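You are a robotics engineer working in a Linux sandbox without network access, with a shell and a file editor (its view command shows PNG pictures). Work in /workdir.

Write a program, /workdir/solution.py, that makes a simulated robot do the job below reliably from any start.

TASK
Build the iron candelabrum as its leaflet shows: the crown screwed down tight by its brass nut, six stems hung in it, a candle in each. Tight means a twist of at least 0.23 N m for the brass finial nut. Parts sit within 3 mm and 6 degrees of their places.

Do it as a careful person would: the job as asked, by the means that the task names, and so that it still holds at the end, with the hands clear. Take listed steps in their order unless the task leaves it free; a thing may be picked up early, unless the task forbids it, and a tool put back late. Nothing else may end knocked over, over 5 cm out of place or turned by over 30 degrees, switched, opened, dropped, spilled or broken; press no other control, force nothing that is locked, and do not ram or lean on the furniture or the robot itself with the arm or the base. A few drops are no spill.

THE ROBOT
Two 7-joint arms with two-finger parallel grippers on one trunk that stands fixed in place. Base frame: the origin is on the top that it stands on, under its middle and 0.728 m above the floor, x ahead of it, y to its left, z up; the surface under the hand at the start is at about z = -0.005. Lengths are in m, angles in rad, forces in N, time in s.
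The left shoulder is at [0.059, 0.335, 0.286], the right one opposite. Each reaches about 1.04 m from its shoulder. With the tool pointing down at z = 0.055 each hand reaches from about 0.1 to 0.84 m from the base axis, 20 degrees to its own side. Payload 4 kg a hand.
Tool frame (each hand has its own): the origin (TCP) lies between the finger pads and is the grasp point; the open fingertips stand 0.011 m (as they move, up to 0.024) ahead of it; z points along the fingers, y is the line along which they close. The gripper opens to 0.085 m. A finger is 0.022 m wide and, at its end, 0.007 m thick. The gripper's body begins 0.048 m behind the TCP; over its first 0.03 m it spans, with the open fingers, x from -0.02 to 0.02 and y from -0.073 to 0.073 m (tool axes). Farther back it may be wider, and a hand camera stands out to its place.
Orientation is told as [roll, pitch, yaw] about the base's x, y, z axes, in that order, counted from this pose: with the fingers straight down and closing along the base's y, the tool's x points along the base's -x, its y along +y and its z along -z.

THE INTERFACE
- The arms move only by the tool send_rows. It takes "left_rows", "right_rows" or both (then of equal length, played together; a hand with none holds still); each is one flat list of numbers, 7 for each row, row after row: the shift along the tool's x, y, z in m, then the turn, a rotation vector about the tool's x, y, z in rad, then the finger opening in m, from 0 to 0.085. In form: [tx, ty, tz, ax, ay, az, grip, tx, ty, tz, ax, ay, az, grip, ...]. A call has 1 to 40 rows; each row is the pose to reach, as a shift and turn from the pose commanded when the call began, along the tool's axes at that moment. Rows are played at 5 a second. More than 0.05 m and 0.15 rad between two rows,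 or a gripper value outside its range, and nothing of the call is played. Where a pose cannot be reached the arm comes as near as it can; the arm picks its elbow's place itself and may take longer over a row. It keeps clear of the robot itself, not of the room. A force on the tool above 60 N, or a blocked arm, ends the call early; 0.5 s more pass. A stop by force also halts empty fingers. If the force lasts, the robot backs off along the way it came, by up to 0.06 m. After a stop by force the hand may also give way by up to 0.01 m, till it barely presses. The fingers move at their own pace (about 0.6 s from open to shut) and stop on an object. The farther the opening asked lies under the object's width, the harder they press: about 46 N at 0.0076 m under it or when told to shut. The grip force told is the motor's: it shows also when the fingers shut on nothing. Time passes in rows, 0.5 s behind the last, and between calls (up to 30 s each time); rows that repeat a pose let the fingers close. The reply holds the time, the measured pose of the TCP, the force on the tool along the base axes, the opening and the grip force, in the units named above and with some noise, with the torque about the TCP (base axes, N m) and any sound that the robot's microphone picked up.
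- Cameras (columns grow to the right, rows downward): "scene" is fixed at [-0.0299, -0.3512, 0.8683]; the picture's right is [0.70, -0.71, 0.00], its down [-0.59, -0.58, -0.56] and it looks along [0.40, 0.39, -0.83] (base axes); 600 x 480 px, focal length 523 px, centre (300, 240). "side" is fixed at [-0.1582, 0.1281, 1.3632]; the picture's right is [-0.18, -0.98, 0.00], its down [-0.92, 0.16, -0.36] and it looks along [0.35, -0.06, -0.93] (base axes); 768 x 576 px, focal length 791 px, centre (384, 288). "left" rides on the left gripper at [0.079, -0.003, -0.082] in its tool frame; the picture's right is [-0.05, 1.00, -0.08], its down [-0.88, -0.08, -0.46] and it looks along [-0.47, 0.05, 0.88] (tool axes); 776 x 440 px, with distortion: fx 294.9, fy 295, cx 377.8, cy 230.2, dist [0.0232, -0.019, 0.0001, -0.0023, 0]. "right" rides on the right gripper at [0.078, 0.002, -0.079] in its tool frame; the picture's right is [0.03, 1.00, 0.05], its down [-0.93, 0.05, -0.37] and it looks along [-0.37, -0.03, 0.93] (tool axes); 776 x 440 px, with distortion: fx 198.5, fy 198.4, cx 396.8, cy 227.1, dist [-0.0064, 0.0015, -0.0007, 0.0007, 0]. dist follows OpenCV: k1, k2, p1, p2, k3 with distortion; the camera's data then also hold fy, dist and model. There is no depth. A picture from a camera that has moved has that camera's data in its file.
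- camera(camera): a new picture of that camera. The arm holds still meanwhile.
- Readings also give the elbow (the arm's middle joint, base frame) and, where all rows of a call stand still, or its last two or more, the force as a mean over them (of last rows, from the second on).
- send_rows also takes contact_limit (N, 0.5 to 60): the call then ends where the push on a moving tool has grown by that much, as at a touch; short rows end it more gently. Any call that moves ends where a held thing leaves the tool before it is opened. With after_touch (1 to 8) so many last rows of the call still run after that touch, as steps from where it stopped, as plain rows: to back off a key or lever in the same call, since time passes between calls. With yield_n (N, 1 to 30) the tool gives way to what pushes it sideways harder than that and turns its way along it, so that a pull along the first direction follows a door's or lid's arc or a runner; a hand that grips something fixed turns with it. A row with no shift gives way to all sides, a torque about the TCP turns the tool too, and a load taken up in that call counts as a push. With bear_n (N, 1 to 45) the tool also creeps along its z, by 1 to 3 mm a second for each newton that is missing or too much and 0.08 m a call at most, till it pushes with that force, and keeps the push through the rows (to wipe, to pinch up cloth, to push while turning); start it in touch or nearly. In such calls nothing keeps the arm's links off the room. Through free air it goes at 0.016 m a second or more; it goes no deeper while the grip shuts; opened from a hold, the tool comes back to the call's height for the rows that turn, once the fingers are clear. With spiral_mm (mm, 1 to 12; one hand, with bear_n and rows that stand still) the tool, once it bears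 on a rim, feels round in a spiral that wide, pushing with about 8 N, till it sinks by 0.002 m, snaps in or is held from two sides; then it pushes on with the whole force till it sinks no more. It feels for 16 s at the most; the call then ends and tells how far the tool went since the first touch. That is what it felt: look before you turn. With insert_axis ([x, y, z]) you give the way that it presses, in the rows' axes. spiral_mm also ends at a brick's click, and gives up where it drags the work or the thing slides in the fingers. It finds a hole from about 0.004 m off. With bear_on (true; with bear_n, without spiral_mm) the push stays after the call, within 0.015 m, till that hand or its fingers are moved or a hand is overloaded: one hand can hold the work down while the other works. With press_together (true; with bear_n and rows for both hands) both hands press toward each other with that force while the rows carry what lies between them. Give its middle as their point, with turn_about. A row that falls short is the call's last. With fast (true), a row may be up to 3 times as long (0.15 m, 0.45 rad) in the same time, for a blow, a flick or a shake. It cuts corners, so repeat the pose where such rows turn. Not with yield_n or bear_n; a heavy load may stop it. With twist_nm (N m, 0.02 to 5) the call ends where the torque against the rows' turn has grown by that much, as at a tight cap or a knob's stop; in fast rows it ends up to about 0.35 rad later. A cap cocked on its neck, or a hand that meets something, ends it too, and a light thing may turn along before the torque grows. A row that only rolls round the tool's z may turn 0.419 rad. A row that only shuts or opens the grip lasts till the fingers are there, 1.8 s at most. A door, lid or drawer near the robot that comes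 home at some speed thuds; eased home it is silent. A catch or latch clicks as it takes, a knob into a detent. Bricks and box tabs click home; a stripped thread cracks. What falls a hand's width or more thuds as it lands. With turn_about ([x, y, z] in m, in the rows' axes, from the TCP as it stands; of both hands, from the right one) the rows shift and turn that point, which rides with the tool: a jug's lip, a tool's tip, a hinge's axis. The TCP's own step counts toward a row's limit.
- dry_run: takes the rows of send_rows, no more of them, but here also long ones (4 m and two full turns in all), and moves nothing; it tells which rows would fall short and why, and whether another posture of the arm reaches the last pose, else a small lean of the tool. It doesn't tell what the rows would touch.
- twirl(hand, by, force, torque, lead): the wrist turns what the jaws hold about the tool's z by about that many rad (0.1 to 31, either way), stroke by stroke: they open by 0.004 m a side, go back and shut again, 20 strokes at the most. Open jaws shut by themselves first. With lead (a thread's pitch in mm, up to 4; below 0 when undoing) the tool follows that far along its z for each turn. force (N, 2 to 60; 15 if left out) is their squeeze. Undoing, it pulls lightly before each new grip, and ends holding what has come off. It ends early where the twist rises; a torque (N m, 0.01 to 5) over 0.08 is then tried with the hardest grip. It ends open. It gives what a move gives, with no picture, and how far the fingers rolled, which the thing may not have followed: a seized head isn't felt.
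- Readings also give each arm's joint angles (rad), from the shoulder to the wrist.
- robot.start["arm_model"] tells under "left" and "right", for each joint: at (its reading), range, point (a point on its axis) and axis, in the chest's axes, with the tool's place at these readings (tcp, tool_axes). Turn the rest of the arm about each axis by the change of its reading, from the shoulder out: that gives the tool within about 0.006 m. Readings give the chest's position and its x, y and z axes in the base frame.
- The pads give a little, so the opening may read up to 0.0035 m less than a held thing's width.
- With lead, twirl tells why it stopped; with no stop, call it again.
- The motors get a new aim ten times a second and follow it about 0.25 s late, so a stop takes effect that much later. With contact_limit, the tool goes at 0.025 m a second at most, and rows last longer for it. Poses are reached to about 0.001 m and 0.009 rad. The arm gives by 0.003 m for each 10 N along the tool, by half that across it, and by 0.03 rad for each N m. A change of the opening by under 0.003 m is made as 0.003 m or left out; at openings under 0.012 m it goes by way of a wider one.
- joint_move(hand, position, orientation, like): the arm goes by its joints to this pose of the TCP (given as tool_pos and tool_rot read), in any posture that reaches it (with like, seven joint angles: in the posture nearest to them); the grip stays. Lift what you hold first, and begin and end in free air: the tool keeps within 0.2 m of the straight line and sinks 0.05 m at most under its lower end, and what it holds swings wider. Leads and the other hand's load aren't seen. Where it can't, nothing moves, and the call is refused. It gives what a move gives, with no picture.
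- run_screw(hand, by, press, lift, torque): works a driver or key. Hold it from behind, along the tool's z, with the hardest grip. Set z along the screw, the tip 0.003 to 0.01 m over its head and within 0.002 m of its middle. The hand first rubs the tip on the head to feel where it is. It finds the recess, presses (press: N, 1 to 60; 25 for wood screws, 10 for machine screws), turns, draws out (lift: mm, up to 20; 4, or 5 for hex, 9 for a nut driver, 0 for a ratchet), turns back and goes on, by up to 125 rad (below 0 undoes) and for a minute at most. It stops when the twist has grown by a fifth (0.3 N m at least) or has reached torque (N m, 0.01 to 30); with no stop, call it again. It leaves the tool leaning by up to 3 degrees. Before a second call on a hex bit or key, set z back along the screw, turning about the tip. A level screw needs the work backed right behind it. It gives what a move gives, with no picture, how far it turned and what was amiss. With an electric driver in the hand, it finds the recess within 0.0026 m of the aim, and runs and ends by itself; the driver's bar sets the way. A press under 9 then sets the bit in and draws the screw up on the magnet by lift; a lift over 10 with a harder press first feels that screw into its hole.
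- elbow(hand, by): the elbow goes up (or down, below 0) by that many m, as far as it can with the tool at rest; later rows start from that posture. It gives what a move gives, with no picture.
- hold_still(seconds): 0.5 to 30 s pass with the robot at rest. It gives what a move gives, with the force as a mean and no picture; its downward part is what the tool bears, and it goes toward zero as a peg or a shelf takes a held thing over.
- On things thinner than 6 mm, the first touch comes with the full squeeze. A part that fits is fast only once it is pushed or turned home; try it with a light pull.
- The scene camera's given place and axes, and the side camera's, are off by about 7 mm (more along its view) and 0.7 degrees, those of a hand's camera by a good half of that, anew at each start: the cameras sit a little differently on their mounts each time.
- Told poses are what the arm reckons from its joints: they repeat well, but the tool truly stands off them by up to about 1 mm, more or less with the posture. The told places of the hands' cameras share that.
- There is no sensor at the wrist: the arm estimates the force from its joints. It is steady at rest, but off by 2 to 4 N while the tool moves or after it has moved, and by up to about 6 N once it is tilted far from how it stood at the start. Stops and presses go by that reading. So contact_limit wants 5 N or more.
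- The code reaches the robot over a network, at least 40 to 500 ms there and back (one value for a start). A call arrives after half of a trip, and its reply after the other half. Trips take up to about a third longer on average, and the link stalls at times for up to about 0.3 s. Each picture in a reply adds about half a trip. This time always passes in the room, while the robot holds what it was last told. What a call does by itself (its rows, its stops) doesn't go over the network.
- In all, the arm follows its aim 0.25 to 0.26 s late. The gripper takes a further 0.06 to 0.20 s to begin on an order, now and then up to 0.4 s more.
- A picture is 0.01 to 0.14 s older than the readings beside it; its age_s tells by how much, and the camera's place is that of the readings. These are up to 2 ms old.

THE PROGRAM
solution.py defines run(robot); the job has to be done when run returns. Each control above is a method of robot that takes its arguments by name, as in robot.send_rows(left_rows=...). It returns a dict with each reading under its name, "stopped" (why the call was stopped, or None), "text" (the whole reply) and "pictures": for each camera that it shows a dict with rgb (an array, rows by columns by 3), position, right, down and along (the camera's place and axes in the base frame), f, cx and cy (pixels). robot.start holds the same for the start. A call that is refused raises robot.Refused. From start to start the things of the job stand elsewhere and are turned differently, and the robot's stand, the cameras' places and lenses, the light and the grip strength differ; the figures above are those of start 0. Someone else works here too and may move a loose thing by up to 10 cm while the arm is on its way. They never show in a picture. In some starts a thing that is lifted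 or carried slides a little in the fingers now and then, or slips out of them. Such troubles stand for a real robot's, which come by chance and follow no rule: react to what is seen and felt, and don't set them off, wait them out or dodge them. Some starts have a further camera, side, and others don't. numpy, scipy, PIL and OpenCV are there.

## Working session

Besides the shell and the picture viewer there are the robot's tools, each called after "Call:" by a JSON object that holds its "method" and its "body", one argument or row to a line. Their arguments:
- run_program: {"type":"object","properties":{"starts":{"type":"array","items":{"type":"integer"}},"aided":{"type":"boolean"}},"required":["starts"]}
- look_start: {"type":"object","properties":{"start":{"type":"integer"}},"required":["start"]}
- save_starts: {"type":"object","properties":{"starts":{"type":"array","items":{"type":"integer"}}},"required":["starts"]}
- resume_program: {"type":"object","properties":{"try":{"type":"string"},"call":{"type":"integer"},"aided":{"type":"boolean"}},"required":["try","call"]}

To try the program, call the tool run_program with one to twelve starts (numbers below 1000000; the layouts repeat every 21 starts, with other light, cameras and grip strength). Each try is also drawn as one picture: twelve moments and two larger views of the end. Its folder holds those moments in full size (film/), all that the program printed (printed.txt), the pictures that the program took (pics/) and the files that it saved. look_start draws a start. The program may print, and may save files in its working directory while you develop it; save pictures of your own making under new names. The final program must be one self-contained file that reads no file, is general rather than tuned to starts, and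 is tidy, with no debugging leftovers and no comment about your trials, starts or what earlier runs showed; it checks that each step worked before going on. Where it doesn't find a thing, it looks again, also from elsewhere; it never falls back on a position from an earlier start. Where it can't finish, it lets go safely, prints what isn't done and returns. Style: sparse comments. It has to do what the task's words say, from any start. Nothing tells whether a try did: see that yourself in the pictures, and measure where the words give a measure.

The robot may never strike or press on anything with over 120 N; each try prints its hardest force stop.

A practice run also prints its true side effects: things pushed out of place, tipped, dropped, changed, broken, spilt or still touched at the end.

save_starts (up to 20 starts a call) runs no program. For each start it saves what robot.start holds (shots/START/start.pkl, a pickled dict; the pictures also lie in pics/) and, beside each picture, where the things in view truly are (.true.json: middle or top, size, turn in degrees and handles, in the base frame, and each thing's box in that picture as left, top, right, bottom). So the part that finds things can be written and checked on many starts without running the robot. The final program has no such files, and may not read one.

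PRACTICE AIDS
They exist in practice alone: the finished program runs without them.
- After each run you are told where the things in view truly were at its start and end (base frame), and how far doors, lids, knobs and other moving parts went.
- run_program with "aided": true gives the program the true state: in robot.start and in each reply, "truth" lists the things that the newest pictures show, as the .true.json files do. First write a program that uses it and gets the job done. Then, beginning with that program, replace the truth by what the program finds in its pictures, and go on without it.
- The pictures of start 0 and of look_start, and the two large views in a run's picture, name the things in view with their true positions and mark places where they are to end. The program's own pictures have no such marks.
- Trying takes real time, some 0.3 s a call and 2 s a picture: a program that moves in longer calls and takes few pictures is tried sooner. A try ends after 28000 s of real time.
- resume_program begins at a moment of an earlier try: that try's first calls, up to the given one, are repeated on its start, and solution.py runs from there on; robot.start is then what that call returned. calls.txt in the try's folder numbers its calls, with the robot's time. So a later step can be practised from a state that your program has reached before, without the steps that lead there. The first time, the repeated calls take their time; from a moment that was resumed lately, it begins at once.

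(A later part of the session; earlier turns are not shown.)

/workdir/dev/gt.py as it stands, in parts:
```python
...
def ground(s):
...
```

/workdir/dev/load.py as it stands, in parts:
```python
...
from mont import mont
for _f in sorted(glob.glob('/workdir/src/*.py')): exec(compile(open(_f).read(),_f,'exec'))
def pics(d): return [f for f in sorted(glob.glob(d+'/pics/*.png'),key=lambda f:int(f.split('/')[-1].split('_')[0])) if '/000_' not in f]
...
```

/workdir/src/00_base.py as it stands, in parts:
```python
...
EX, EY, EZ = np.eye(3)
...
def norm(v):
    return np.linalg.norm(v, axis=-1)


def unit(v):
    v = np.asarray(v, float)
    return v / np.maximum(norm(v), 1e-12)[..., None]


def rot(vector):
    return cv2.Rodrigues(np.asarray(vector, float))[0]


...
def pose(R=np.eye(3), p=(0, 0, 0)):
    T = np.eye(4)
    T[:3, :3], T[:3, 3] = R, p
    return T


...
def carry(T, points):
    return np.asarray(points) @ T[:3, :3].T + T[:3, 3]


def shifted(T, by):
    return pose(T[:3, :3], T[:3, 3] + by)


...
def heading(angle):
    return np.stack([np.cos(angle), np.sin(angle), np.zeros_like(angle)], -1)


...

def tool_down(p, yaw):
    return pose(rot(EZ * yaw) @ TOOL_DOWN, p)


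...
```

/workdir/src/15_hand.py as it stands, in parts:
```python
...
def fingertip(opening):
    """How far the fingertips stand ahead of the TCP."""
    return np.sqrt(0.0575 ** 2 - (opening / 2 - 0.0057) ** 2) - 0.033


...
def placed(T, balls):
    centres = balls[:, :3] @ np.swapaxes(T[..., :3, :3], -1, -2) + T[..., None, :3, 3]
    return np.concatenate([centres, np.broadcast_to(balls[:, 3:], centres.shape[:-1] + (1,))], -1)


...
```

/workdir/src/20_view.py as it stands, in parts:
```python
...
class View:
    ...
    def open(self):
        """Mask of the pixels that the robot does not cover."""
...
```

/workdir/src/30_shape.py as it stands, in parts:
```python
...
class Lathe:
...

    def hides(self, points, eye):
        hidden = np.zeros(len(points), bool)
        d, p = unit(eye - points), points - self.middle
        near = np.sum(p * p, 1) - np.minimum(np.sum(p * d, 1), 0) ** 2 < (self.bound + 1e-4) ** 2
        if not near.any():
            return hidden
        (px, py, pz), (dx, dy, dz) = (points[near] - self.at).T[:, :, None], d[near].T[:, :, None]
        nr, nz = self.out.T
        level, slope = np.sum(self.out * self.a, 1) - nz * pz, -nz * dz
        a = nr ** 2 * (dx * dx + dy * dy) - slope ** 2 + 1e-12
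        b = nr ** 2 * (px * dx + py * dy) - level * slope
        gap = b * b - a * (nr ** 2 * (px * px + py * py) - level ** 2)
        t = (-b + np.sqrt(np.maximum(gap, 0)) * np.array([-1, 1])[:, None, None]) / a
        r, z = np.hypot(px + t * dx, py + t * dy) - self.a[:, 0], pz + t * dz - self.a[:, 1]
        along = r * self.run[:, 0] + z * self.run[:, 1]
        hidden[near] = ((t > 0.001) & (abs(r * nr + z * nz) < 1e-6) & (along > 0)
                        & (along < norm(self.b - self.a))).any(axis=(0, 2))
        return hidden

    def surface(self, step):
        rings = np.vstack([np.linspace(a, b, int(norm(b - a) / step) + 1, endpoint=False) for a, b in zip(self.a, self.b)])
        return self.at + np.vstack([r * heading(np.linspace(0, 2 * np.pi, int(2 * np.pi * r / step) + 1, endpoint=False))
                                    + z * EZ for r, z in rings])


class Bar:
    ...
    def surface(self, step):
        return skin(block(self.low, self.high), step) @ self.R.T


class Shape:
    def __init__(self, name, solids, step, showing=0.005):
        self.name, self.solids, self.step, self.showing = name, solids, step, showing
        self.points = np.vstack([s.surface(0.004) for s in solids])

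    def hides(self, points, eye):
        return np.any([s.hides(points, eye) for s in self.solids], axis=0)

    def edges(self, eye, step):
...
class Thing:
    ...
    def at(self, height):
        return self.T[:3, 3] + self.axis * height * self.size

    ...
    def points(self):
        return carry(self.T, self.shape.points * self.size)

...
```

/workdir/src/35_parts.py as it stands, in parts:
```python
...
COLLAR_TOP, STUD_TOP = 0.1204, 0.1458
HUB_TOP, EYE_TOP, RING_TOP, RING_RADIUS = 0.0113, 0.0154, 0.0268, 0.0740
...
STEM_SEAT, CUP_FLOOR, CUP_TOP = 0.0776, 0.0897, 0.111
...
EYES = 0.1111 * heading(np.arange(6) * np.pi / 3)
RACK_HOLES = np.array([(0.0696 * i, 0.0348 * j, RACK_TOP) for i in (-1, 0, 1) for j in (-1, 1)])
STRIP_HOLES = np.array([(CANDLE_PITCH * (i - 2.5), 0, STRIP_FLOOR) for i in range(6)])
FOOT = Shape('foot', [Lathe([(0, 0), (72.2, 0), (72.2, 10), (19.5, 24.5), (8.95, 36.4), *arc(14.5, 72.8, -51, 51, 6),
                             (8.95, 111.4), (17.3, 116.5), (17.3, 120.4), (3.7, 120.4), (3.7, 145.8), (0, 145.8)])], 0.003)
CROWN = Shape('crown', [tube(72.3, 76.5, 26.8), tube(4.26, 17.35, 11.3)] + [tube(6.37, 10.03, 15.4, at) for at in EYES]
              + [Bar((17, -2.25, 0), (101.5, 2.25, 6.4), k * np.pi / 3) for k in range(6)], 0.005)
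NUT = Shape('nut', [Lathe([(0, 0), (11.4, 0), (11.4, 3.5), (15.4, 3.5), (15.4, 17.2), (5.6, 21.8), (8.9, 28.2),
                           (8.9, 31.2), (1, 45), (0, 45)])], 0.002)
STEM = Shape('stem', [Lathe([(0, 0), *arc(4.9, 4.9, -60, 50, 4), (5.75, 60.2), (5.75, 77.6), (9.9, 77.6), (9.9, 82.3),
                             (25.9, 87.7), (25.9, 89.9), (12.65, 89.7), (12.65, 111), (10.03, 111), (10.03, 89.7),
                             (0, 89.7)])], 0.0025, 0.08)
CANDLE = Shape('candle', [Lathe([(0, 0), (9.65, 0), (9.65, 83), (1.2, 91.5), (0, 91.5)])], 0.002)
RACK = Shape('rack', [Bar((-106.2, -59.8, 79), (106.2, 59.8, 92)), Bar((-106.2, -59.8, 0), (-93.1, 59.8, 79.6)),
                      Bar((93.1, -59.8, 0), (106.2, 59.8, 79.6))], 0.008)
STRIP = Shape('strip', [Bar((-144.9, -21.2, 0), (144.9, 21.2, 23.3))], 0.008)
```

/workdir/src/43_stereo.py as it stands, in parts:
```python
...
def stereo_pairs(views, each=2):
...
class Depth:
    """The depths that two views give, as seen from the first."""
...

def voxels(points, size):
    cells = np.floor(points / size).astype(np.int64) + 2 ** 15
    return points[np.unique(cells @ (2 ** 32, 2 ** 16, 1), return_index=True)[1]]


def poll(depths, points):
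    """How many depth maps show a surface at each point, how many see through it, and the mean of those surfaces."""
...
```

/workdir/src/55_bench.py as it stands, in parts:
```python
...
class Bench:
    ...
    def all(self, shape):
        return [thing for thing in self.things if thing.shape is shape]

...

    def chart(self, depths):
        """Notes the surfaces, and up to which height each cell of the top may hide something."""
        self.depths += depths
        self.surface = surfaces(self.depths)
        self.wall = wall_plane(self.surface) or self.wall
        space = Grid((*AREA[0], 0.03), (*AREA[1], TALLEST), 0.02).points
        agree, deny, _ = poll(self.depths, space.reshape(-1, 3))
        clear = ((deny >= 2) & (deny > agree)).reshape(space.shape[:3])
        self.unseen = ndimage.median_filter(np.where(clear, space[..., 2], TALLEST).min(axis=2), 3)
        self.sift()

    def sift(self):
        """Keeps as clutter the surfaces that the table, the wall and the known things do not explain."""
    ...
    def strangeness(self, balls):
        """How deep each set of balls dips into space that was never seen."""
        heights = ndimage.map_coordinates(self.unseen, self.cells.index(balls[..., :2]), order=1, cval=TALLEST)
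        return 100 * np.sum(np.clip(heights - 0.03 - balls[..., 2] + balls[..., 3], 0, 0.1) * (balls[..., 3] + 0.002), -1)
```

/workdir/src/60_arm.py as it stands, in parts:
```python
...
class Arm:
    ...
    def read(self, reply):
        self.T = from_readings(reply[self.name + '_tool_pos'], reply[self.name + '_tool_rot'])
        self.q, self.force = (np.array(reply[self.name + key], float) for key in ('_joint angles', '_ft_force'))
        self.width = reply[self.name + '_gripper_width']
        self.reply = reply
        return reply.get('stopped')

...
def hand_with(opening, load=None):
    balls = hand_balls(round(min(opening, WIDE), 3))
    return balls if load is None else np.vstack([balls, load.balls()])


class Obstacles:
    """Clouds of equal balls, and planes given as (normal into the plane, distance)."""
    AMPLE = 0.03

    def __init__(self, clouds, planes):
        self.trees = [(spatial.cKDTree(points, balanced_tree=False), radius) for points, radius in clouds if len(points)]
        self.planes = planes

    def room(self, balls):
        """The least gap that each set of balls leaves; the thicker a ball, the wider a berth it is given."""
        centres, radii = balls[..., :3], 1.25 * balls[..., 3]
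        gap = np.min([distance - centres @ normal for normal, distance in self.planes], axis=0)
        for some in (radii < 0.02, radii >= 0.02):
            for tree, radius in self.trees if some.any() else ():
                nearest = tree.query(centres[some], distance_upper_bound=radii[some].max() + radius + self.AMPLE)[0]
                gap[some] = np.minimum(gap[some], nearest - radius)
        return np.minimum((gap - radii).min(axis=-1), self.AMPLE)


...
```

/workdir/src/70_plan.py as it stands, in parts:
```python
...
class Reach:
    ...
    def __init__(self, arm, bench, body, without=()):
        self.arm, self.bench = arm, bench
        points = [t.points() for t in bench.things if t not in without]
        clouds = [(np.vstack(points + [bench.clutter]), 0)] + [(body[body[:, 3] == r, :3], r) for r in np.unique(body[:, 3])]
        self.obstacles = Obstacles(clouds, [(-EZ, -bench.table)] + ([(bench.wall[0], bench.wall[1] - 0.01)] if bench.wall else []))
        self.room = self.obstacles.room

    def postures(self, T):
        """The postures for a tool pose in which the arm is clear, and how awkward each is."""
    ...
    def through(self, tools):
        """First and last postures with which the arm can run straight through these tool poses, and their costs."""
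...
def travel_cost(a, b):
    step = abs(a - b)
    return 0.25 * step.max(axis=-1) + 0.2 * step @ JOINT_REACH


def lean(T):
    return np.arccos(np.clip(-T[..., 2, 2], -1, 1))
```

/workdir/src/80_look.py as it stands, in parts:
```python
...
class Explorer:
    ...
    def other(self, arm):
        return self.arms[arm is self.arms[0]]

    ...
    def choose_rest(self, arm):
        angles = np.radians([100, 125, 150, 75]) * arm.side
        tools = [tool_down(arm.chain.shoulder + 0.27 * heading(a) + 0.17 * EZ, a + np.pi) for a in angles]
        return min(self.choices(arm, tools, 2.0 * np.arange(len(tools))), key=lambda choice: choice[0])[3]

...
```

View /workdir/v/a.png

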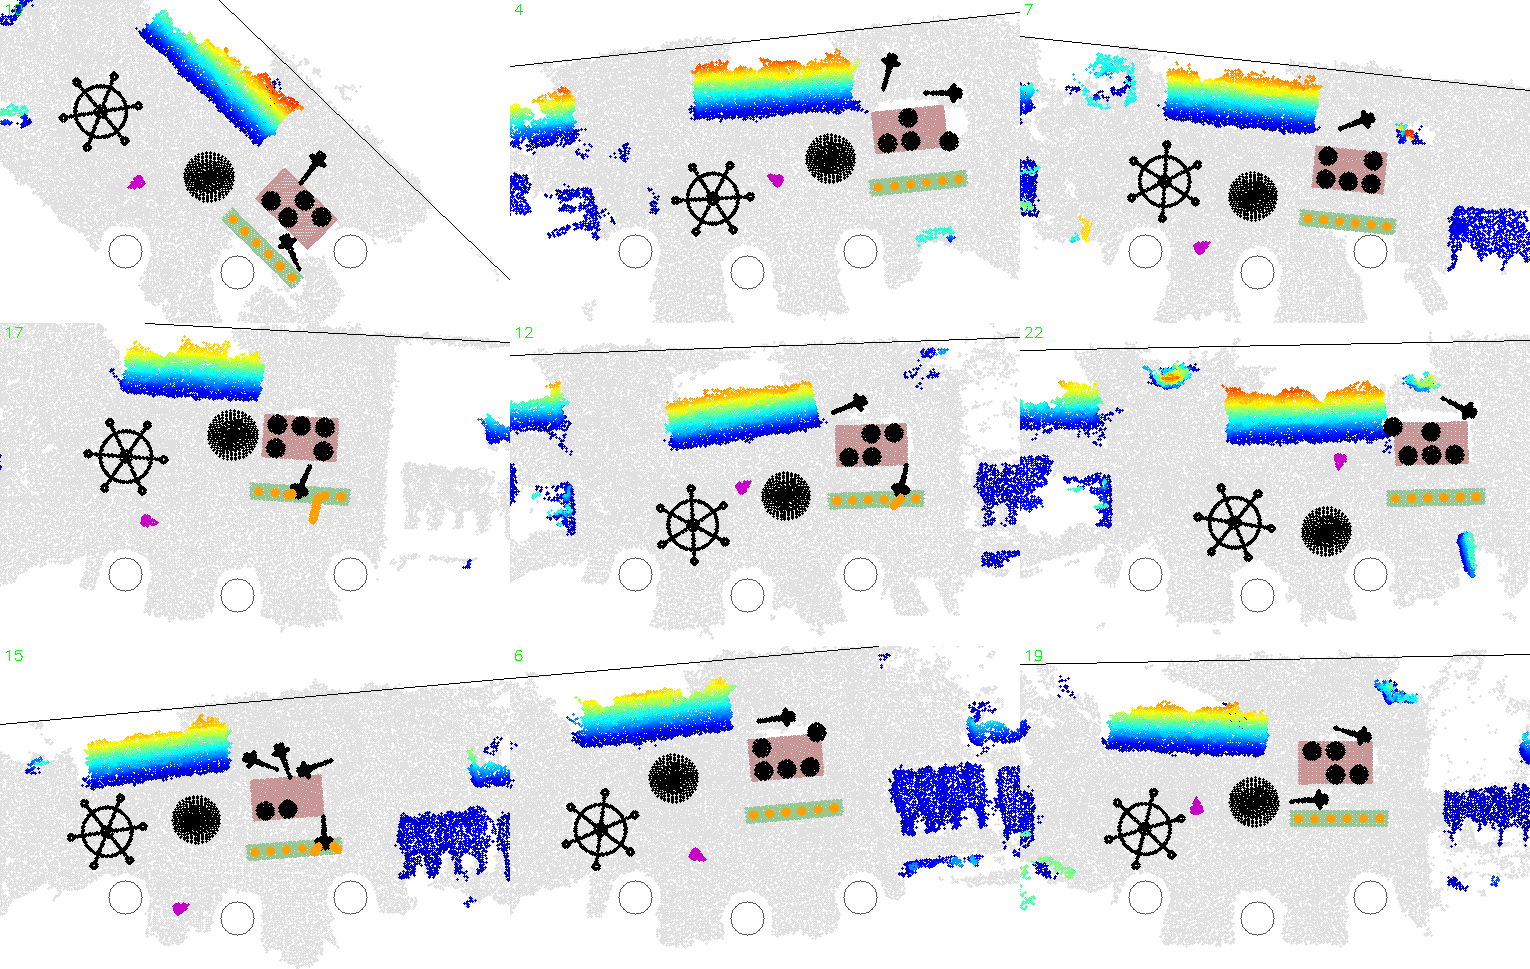

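```bash
cd /workdir && python - <<'E'
def sub(p,a,b):
    p='/workdir/src/'+p;s=open(p).read();assert a in s,(p,a);open(p,'w').write(s.replace(a,b,1))
sub('30_shape.py',"""        self.points = np.vstack([s.surface(0.004) for s in solids])
""","""        self.points = np.vstack([s.surface(0.004) for s in solids])
        across, heights = self.points[:, :2], self.points[:, 2]
        core = np.c_[unit(across) * np.maximum(norm(across) - 0.0045, 0)[:, None], np.clip(heights, 0.0045, heights.max() - 0.0045)]
        self.core = voxels(core, 3 * step)
""")
sub('30_shape.py',"""    def hides(self, points, eye):
        return self.shape.hides(self.local""","""    def balls(self):
        return np.c_[carry(self.T, self.shape.core * self.size), np.full(len(self.shape.core), 0.0035)]

    def is_at(self, other, within=0.006):
        return self.shape is other.shape and norm(self.at(0.03) - other.at(0.03)) < within and self.axis @ other.axis > 0.85

    def hides(self, points, eye):
        return self.shape.hides(self.local""")
v='''def voxels(points, size):
    cells = np.floor(points / size).astype(np.int64) + 2 ** 15
    return points[np.unique(cells @ (2 ** 32, 2 ** 16, 1), return_index=True)[1]]


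'''
sub('43_stereo.py',v,'');sub('00_base.py','def tool_down',v+'def tool_down')
sub('60_arm.py',"gap = np.min([distance - centres @ normal for normal, distance in self.planes], axis=0)","gap = np.min([np.ones(radii.shape)] + [distance - centres @ normal for normal, distance in self.planes], axis=0)")
sub('60_arm.py','''    def __init__(self, clouds, planes):''','''    def __init__(self, clouds, planes, table):''')
sub('60_arm.py','''        self.planes = planes
''','''        self.planes, self.table = planes, table
''')
sub('60_arm.py','''        return np.minimum((gap - radii).min(axis=-1), self.AMPLE)''','''        above = centres[..., 2] - self.table - radii
        return np.minimum(np.minimum(gap - radii, np.where(radii < 0.006, 15 * above - 0.005, above)).min(axis=-1), self.AMPLE)''')
sub('60_arm.py','"""Clouds of equal balls, and planes given as (normal into the plane, distance)."""','"""Clouds of equal balls, planes given as (normal into the plane, distance), and the table, which fingertips may skim."""')
sub('70_plan.py',"[(-EZ, -bench.table)] + ([(bench.wall[0], bench.wall[1] - 0.01)] if bench.wall else []))","[(bench.wall[0], bench.wall[1] - 0.01)] if bench.wall else [], bench.table)")
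sub('55_bench.py','''    def chart(self''','''    def seats(self, shape):
        """Where things of this shape belong, as far as what carries them is in place: pairs of seat and carrier."""
        if shape is FOOT:
            return [(foot, None) for foot in self.all(FOOT)]
        below, spots = SEATS[shape]
        return [(Thing(shape, carrier.T @ pose(p=spot * self.size), self.size), carrier) for carrier in self.mounted(below) for spot in spots]

    def mounted(self, shape):
        seats = self.seats(shape)
        return [thing for thing in self.all(shape) if any(thing.is_at(seat, 0.016 if shape is NUT else 0.006) for seat, _ in seats)]

    def free_seats(self, shape):
        mounted = self.mounted(shape)
        return [(seat, carrier) for seat, carrier in self.seats(shape) if not any(thing.is_at(seat, 0.02) for thing in mounted)]

    def assembly(self):
        return [thing for shape in (FOOT, *SEATS) for thing in self.mounted(shape)]

    def holes(self, shape):
        """Where things of this shape stand in the kit as it is laid out."""
        holder, spots = HOLES.get(shape, (None, ()))
        return [(Thing(shape, carrier.T @ pose(p=spot * self.size), self.size), carrier) for carrier in self.all(holder) for spot in spots]

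    def socket(self, thing):
        """What the thing is stuck in or on, if anything."""
        places = self.holes(thing.shape) + self.seats(thing.shape)
        return next((carrier for place, carrier in places if thing.is_at(place, 0.022)), None)

    def chart(self''')
sub('35_parts.py',"0.008)\nSTRIP","0.008)\nSTRIP")
s=open('/workdir/src/35_parts.py').read().rstrip('\n')+'''

COUNTS = {FOOT: 1, CROWN: 1, RACK: 1, STRIP: 1, NUT: 1, STEM: 6, CANDLE: 6}
# What carries each part and where: in the kit, and in the finished candelabrum.
HOLES = {STEM: (RACK, RACK_HOLES - EZ * STEM_SEAT), CANDLE: (STRIP, STRIP_HOLES)}
SEATS = {CROWN: (FOOT, [EZ * COLLAR_TOP]), NUT: (CROWN, [EZ * HUB_TOP]), STEM: (CROWN, EYES + EZ * (EYE_TOP - STEM_SEAT)),
         CANDLE: (STEM, [EZ * CUP_FLOOR])}
# How far each part goes down from where it first meets its seat.
ENTRY = {CROWN: STUD_TOP - COLLAR_TOP, NUT: STUD_TOP - COLLAR_TOP - HUB_TOP, STEM: STEM_SEAT, CANDLE: CUP_TOP - CUP_FLOOR}


'''
open('/workdir/src/35_parts.py','w').write(s)
E
cat > src/72_grips.py <<'E'
# ---------------------------------------------------------------- ways to take a part and to put it down

@dataclass(eq=False)
class Grip:
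    """A way to hold a part, as the tool's pose in the part's frame. Only a firm one serves to seat it."""
    tool: np.ndarray
    width: float
    cost: float = 0.0
    firm: bool = True


def pinches(tip, ahead, across, width, cost=0.0, firm=True):
    return [Grip(pose(np.stack([np.cross(y, ahead), y, ahead], 1), tip - ahead * fingertip(width)), width, cost, firm)
            for y in (across, -across)]


def round_grips(width, floor, tilts, deepest, cost=0.0, firm=True):
    """Grips across a round body, tilted from its axis; the pads stay above floor and pass the axis by deepest at most."""
    grips = []
    for tilt in np.radians(tilts):
        sine, cosine = np.sin(tilt), np.cos(tilt)
        past = min(0.007 * sine, deepest - 0.011 * abs(cosine)) * (tilt > 0)
        grips += pinches(EZ * (floor + 0.011 * sine) - EX * past, -cosine * EZ - sine * EX, EY, width, cost + 0.6 * (tilt > 0), firm)
    return grips


def grips_for(shape, size):
    tilts = range(0, 91, 15)
    if shape is FOOT:
        return round_grips(0.0346 * size, 0.107 * size, [0], 0)
    if shape is CROWN:
        out = heading(np.pi / 6)
        return pinches((RING_RADIUS * out + 0.005 * EZ) * size, -EZ, out, 0.003)
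    if shape is NUT:
        return round_grips(0.0308 * size, 0.004, [0], 0) + round_grips(0.0308 * size, 0.0025, tilts[2:], 0.0154 * size - 0.003, firm=False)
    if shape is CANDLE:
        deepest = 0.00965 * size - 0.0028
        return (round_grips(0.0193 * size, 0.057 * size, tilts[:3], 0.012) + round_grips(0.0193 * size, 0.048 * size, tilts[3:], deepest)
                + [grip for floor in (0.004, 0.03) for grip in round_grips(0.0193 * size, floor, (60, 90, 115, 140), deepest, 1, False)])
    return (round_grips(0.0253 * size, CUP_FLOOR * size + 0.003, tilts, 0.013)
            + [grip for floor in (0.012, 0.045) for grip in round_grips(0.01 * size, floor * size, (60, 75, 90, 110, 135), 0.006, 3 - 50 * floor, False)]
            + pinches((0.0152 * EX + 0.0868 * EZ) * size, -EX, EZ, 0.005, 2, False))


@dataclass(eq=False)
class Site:
    """A pose at which a part is taken or put, and the free ways out of it, each a cost and a list of shifts."""
    thing: Thing
    ways: list
    cost: float = 0.0
    carrier: Thing = None

    def stances(self, grip):
        axis, T = self.thing.axis, self.thing.T
        if axis[2] ** 2 < 0.98:
            up = unit(EZ - axis[2] * axis)
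            T = pose(np.stack([up, np.cross(axis, up), axis], 1), T[:3, 3])
        count = 6 if self.thing.shape is CROWN else 24
        return T @ np.array([pose(rot(EZ * 2 * np.pi * k / count)) for k in range(count)]) @ grip.tool


def along_way(shifts, step):
    corners = [np.zeros(3), *shifts]
    return np.vstack([corners[0]] + [np.linspace(a, b, int(norm(b - a) / step) + 2)[1:] for a, b in zip(corners, corners[1:])])


def site_of(thing, bench, cost=0.0):
    carrier = bench.socket(thing)
    if carrier:
        out = thing.axis * (ENTRY[thing.shape] * thing.size + 0.004)
        return Site(thing, [(0, [out, out + EZ * (0.026 if carrier.shape is not STRIP else 0.075)])], cost, carrier)
    up = EZ * (0.006 if thing.shape is FOOT else 0.11)
    slides = [length * way + 0.003 * EZ for length in (0.012, 0.03, 0.06, 0.1) for way in heading(np.arange(12) * np.pi / 6 + np.arctan2(*thing.axis[1::-1]))]
    others = [other for other in bench.things if not (other.shape is thing.shape and other.is_at(thing, 0.06 if thing.shape is FOOT else 0.006))]
    obstacles = Obstacles([(np.vstack([other.points() for other in others] + [bench.clutter]), 0)], [], -1)
    ways = []
    for shifts in [[up]] + [[slide, slide + up] for slide in slides]:
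        gaps = obstacles.room(thing.balls() + np.pad(along_way(shifts, 0.004), ((0, 0), (0, 1)))[2:, None])
        ways.append((400 * np.maximum(0.0025 - gaps, 0).sum() + 15 * norm(shifts[0][:2]), shifts))
        if ways[0][0] < 0.3:
            break
    return Site(thing, sorted(ways, key=lambda way: way[0])[:3], cost)


@dataclass(eq=False)
class Visit:
    """How an arm stands at a site; the empty hand comes or goes by one shift, the loaded hand by a list of them."""
    cost: float
    arm: Arm
    site: Site
    grip: Grip
    tool: np.ndarray
    opening: float
    empty: np.ndarray
    loaded: list
    first: np.ndarray
    last: np.ndarray


SNUG, TIGHTEST = 0.008, -0.003


def narrowness(gap):
    return np.where(gap > TIGHTEST, 50 * (Obstacles.AMPLE - gap) + 600 * np.maximum(0.005 - gap, 0), np.inf)


def best_visit(reach, sites, grip, coming_from, taking, shunned, limit=np.inf):
    """The best way to take the part from one of these sites, or to put it there, if one costs less than the limit."""
    empty_hand, shut_hand = hand_with(grip.width + SNUG), hand_with(grip.width)
    stances = [(site, T) for site in sites for T in site.stances(grip) if lean(T) < 1.65]
    if not stances:
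        return None
    tools = np.array([T for _, T in stances])
    balls = placed(tools, empty_hand)
    plain = np.array([site.cost for site, _ in stances]) + 1.2 * lean(tools) ** 2 + 2 * reach.bench.strangeness(balls) + shunned(reach.arm, tools)
    bounds, best = plain + narrowness(reach.room(balls)), None

    def gap_on(T, hand, shifts):
        return reach.room(placed(T, hand) + np.pad(along_way(shifts, 0.012), ((0, 0), (0, 1)))[:, None]).min()

    for k in np.argsort(bounds):
        if bounds[k] >= limit - 0.3:
            break
        site, T = stances[k]
        q, awkward = reach.postures(T)
        if bounds[k] + (awkward + travel_cost(coming_from, q)).min(initial=np.inf) >= limit:
            continue
        gap, empty = max(((gap_on(T, empty_hand, [shift]), shift) for shift in (-0.075 * T[:3, 2], 0.075 * unit(2 * EZ - T[:3, 2]))),
                         key=lambda way: round(way[0], 3))
        squeeze, loaded = min(((cost + narrowness(min(gap, gap_on(T, shut_hand, shifts))), shifts) for cost, shifts in site.ways),
                              key=lambda way: way[0])
        path = [shifted(T, shift) for shift in (empty, *along_way(loaded, 0.06))]
        first, last, awkward = reach.through(path if taking else path[::-1])
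        costs = plain[k] + squeeze + awkward + travel_cost(coming_from, first)
        if costs.min(initial=np.inf) < limit:
            limit, opening = costs.min(), max(grip.width + SNUG + np.clip(gap - 0.002, 0, 0.01), 0.013)
            best = Visit(limit, reach.arm, site, grip, T, opening, empty, loaded, first[costs.argmin()], last[costs.argmin()])
    return best


def best_transfer(reaches, source, goals, grips, shunned, limit=np.inf):
    """The cheapest way to bring a part from its site to one of the goals: the cost and the visit that takes it."""
    best = None
    for grip, reach in itertools.product(grips, reaches):
        take = best_visit(reach, [source], grip, reach.arm.q, True, shunned, limit - grip.cost - 0.7)
        put = take and best_visit(reach, goals, grip, take.last, False, shunned, limit - grip.cost - take.cost)
        if put:
            limit, best = grip.cost + take.cost + put.cost, take
            best.put = put
    return (limit, best) if best else (np.inf, None)


E
cat > dev/p1.py <<'E'
"offline planning through the whole job"
from gt import *
class R: 
    def __init__(s,n): s.start=pickle.load(open(f'/workdir/shots/{n}/start.pkl','rb'))
def cell(s):
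    V,T,b,G=ground(s);b.things+=G;c=Explorer(R(s));c.bench=b
    f=f'/workdir/dev/cache/un{s}.pkl'
    if not os.path.exists(f): b.chart([Depth(x,y) for x,y in stereo_pairs(V)]);pickle.dump(b.unseen,open(f,'wb'))
    b.unseen=pickle.load(open(f,'rb'));b.sift()
    c.rest={a:c.choose_rest(a) for a in c.arms}
    return c,b
def tell(tag,cost,v,t0):
    if v is None: return print('  ',tag,'NONE',round(time.time()-t0,1))
    p=v.put;print('  ',tag,v.arm.name[0],'%.1f=%.1f+%.1f'%(cost,v.cost,p.cost),'w%.0f/%.0f'%(v.grip.width*1e3,v.opening*1e3),'lean %d>%d'%(np.degrees(lean(v.tool)),np.degrees(lean(p.tool))),'way',(v.loaded[0]*1e3).round(),'%.1f'%v.site.ways[0][0],'%.1fs'%(time.time()-t0))
if __name__=='__main__':
  for s in map(int,sys.argv[1:]):
    c,b=cell(s);print(s);no=lambda a,T:0
    for shape in (CROWN,NUT,STEM,CANDLE):
        for t in sorted(b.all(shape),key=lambda t:-t.axis[2]):
            t0=time.time();goals=[site_of(x,b) for x,_ in b.free_seats(shape)]
            cost,v=best_transfer([c.reach(a,[t]) for a in c.arms],site_of(t,b),goals,[g for g in grips_for(shape,b.size) if g.firm],no)
            if shape is not NUT and (cost>6 or t.axis[2]<.99): tell('%s t%d'%(shape.name,np.degrees(np.arccos(t.axis[2]))),cost,v,t0)
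            t.T=(v.put.site if v else goals[0]).thing.T
            if v: v.arm.q=v.put.last
E
export OMP_NUM_THREADS=1 OPENBLAS_NUM_THREADS=1; (time python dev/p1.py 10 4 7 17 12 > /tmp/o1 & python dev/p1.py 22 15 6 19 14 > /tmp/o2; wait; cat /tmp/o1 /tmp/o2)
```

```text
10
   stem t75 l 6.4=1.3+4.5 w25/43 lean 0>75 way [11.  5.  3.] 0.2 0.7s
   stem t76 NONE 0.3
4
   stem t75 r 4.7=1.5+2.6 w25/43 lean 30>45 way [  0.   0. 110.] 0.0 0.9s
   stem t75 r 7.3=1.8+4.9 w25/43 lean 29>75 way [  0.   0. 110.] 0.0 0.2s
7
   crown t0 r 7.8=7.3+0.5 w3/13 lean 0>0 way [  0.   0. 110.] 0.0 0.2s
   stem t75 l 9.0=1.1+7.3 w24/42 lean 14>90 way [  0.   0. 110.] 0.0 0.5s
   candle t0 l 6.5=4.8+1.1 w19/30 lean 29>29 way [-0. -0. 25.] 0.0 0.8s
   candle t0 r 8.6=6.4+1.6 w19/36 lean 45>45 way [-0. -0. 25.] 0.0 1.1s
17
   stem t0 r 6.2=4.3+1.3 w25/37 lean 15>14 way [ 1. -0. 82.] 0.0 1.5s
   stem t60 l 12.0=9.6+1.8 w25/33 lean 58>14 way [  0.   0. 110.] 0.2 0.4s
   candle t10 l 0.9=0.6+0.3 w19/37 lean 10>0 way [-1.  4. 25.] 0.0 0.4s
   candle t114 l 6.3=2.2+3.5 w19/37 lean 39>75 way [  0.   0. 110.] 0.0 0.3s
12
   stem t60 r 11.3=6.3+4.4 w24/32 lean 19>75 way [ -3. -12.   3.] 0.2 0.8s
   stem t76 r 4.5=1.3+2.6 w24/42 lean 31>45 way [  0.   0. 110.] 0.0 0.7s
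   candle t23 l 1.7=0.6+0.6 w19/37 lean 20>14 way [-7.  7. 23.] 0.0 1.4s
22
   stem t75 r 10.4=3.4+6.4 w25/36 lean 45>29 way [  0.   0. 110.] 0.0 0.7s
15
   stem t60 NONE 0.2
   stem t75 l 6.2=1.8+3.8 w24/42 lean 14>75 way [  0.   0. 110.] 0.0 0.4s
   stem t75 r 6.6=1.5+4.5 w24/42 lean 14>75 way [  4. -11.   3.] 0.2 0.8s
   stem t76 NONE 0.5
   candle t13 l 2.8=1.3+0.8 w18/36 lean 7>14 way [-4. -4. 24.] 0.0 0.6s
   candle t15 l 1.7=0.6+1.1 w18/36 lean 15>0 way [-5.  4. 23.] 0.0 0.7s
6
   stem t76 r 5.2=2.0+2.6 w25/42 lean 33>45 way [  0.   0. 110.] 0.0 0.7s
19
   stem t75 NONE 0.5
   stem t75 NONE 0.3
14
   stem t75 r 7.4=2.4+4.4 w24/40 lean 15>59 way [  0.   0. 110.] 0.0 0.7s
   stem t75 l 7.1=1.0+5.6 w24/42 lean 14>75 way [  0.   0. 110.] 0.0 0.4s
real	1m21.472s
user	1m20.371s
sys	0m0.336s
```

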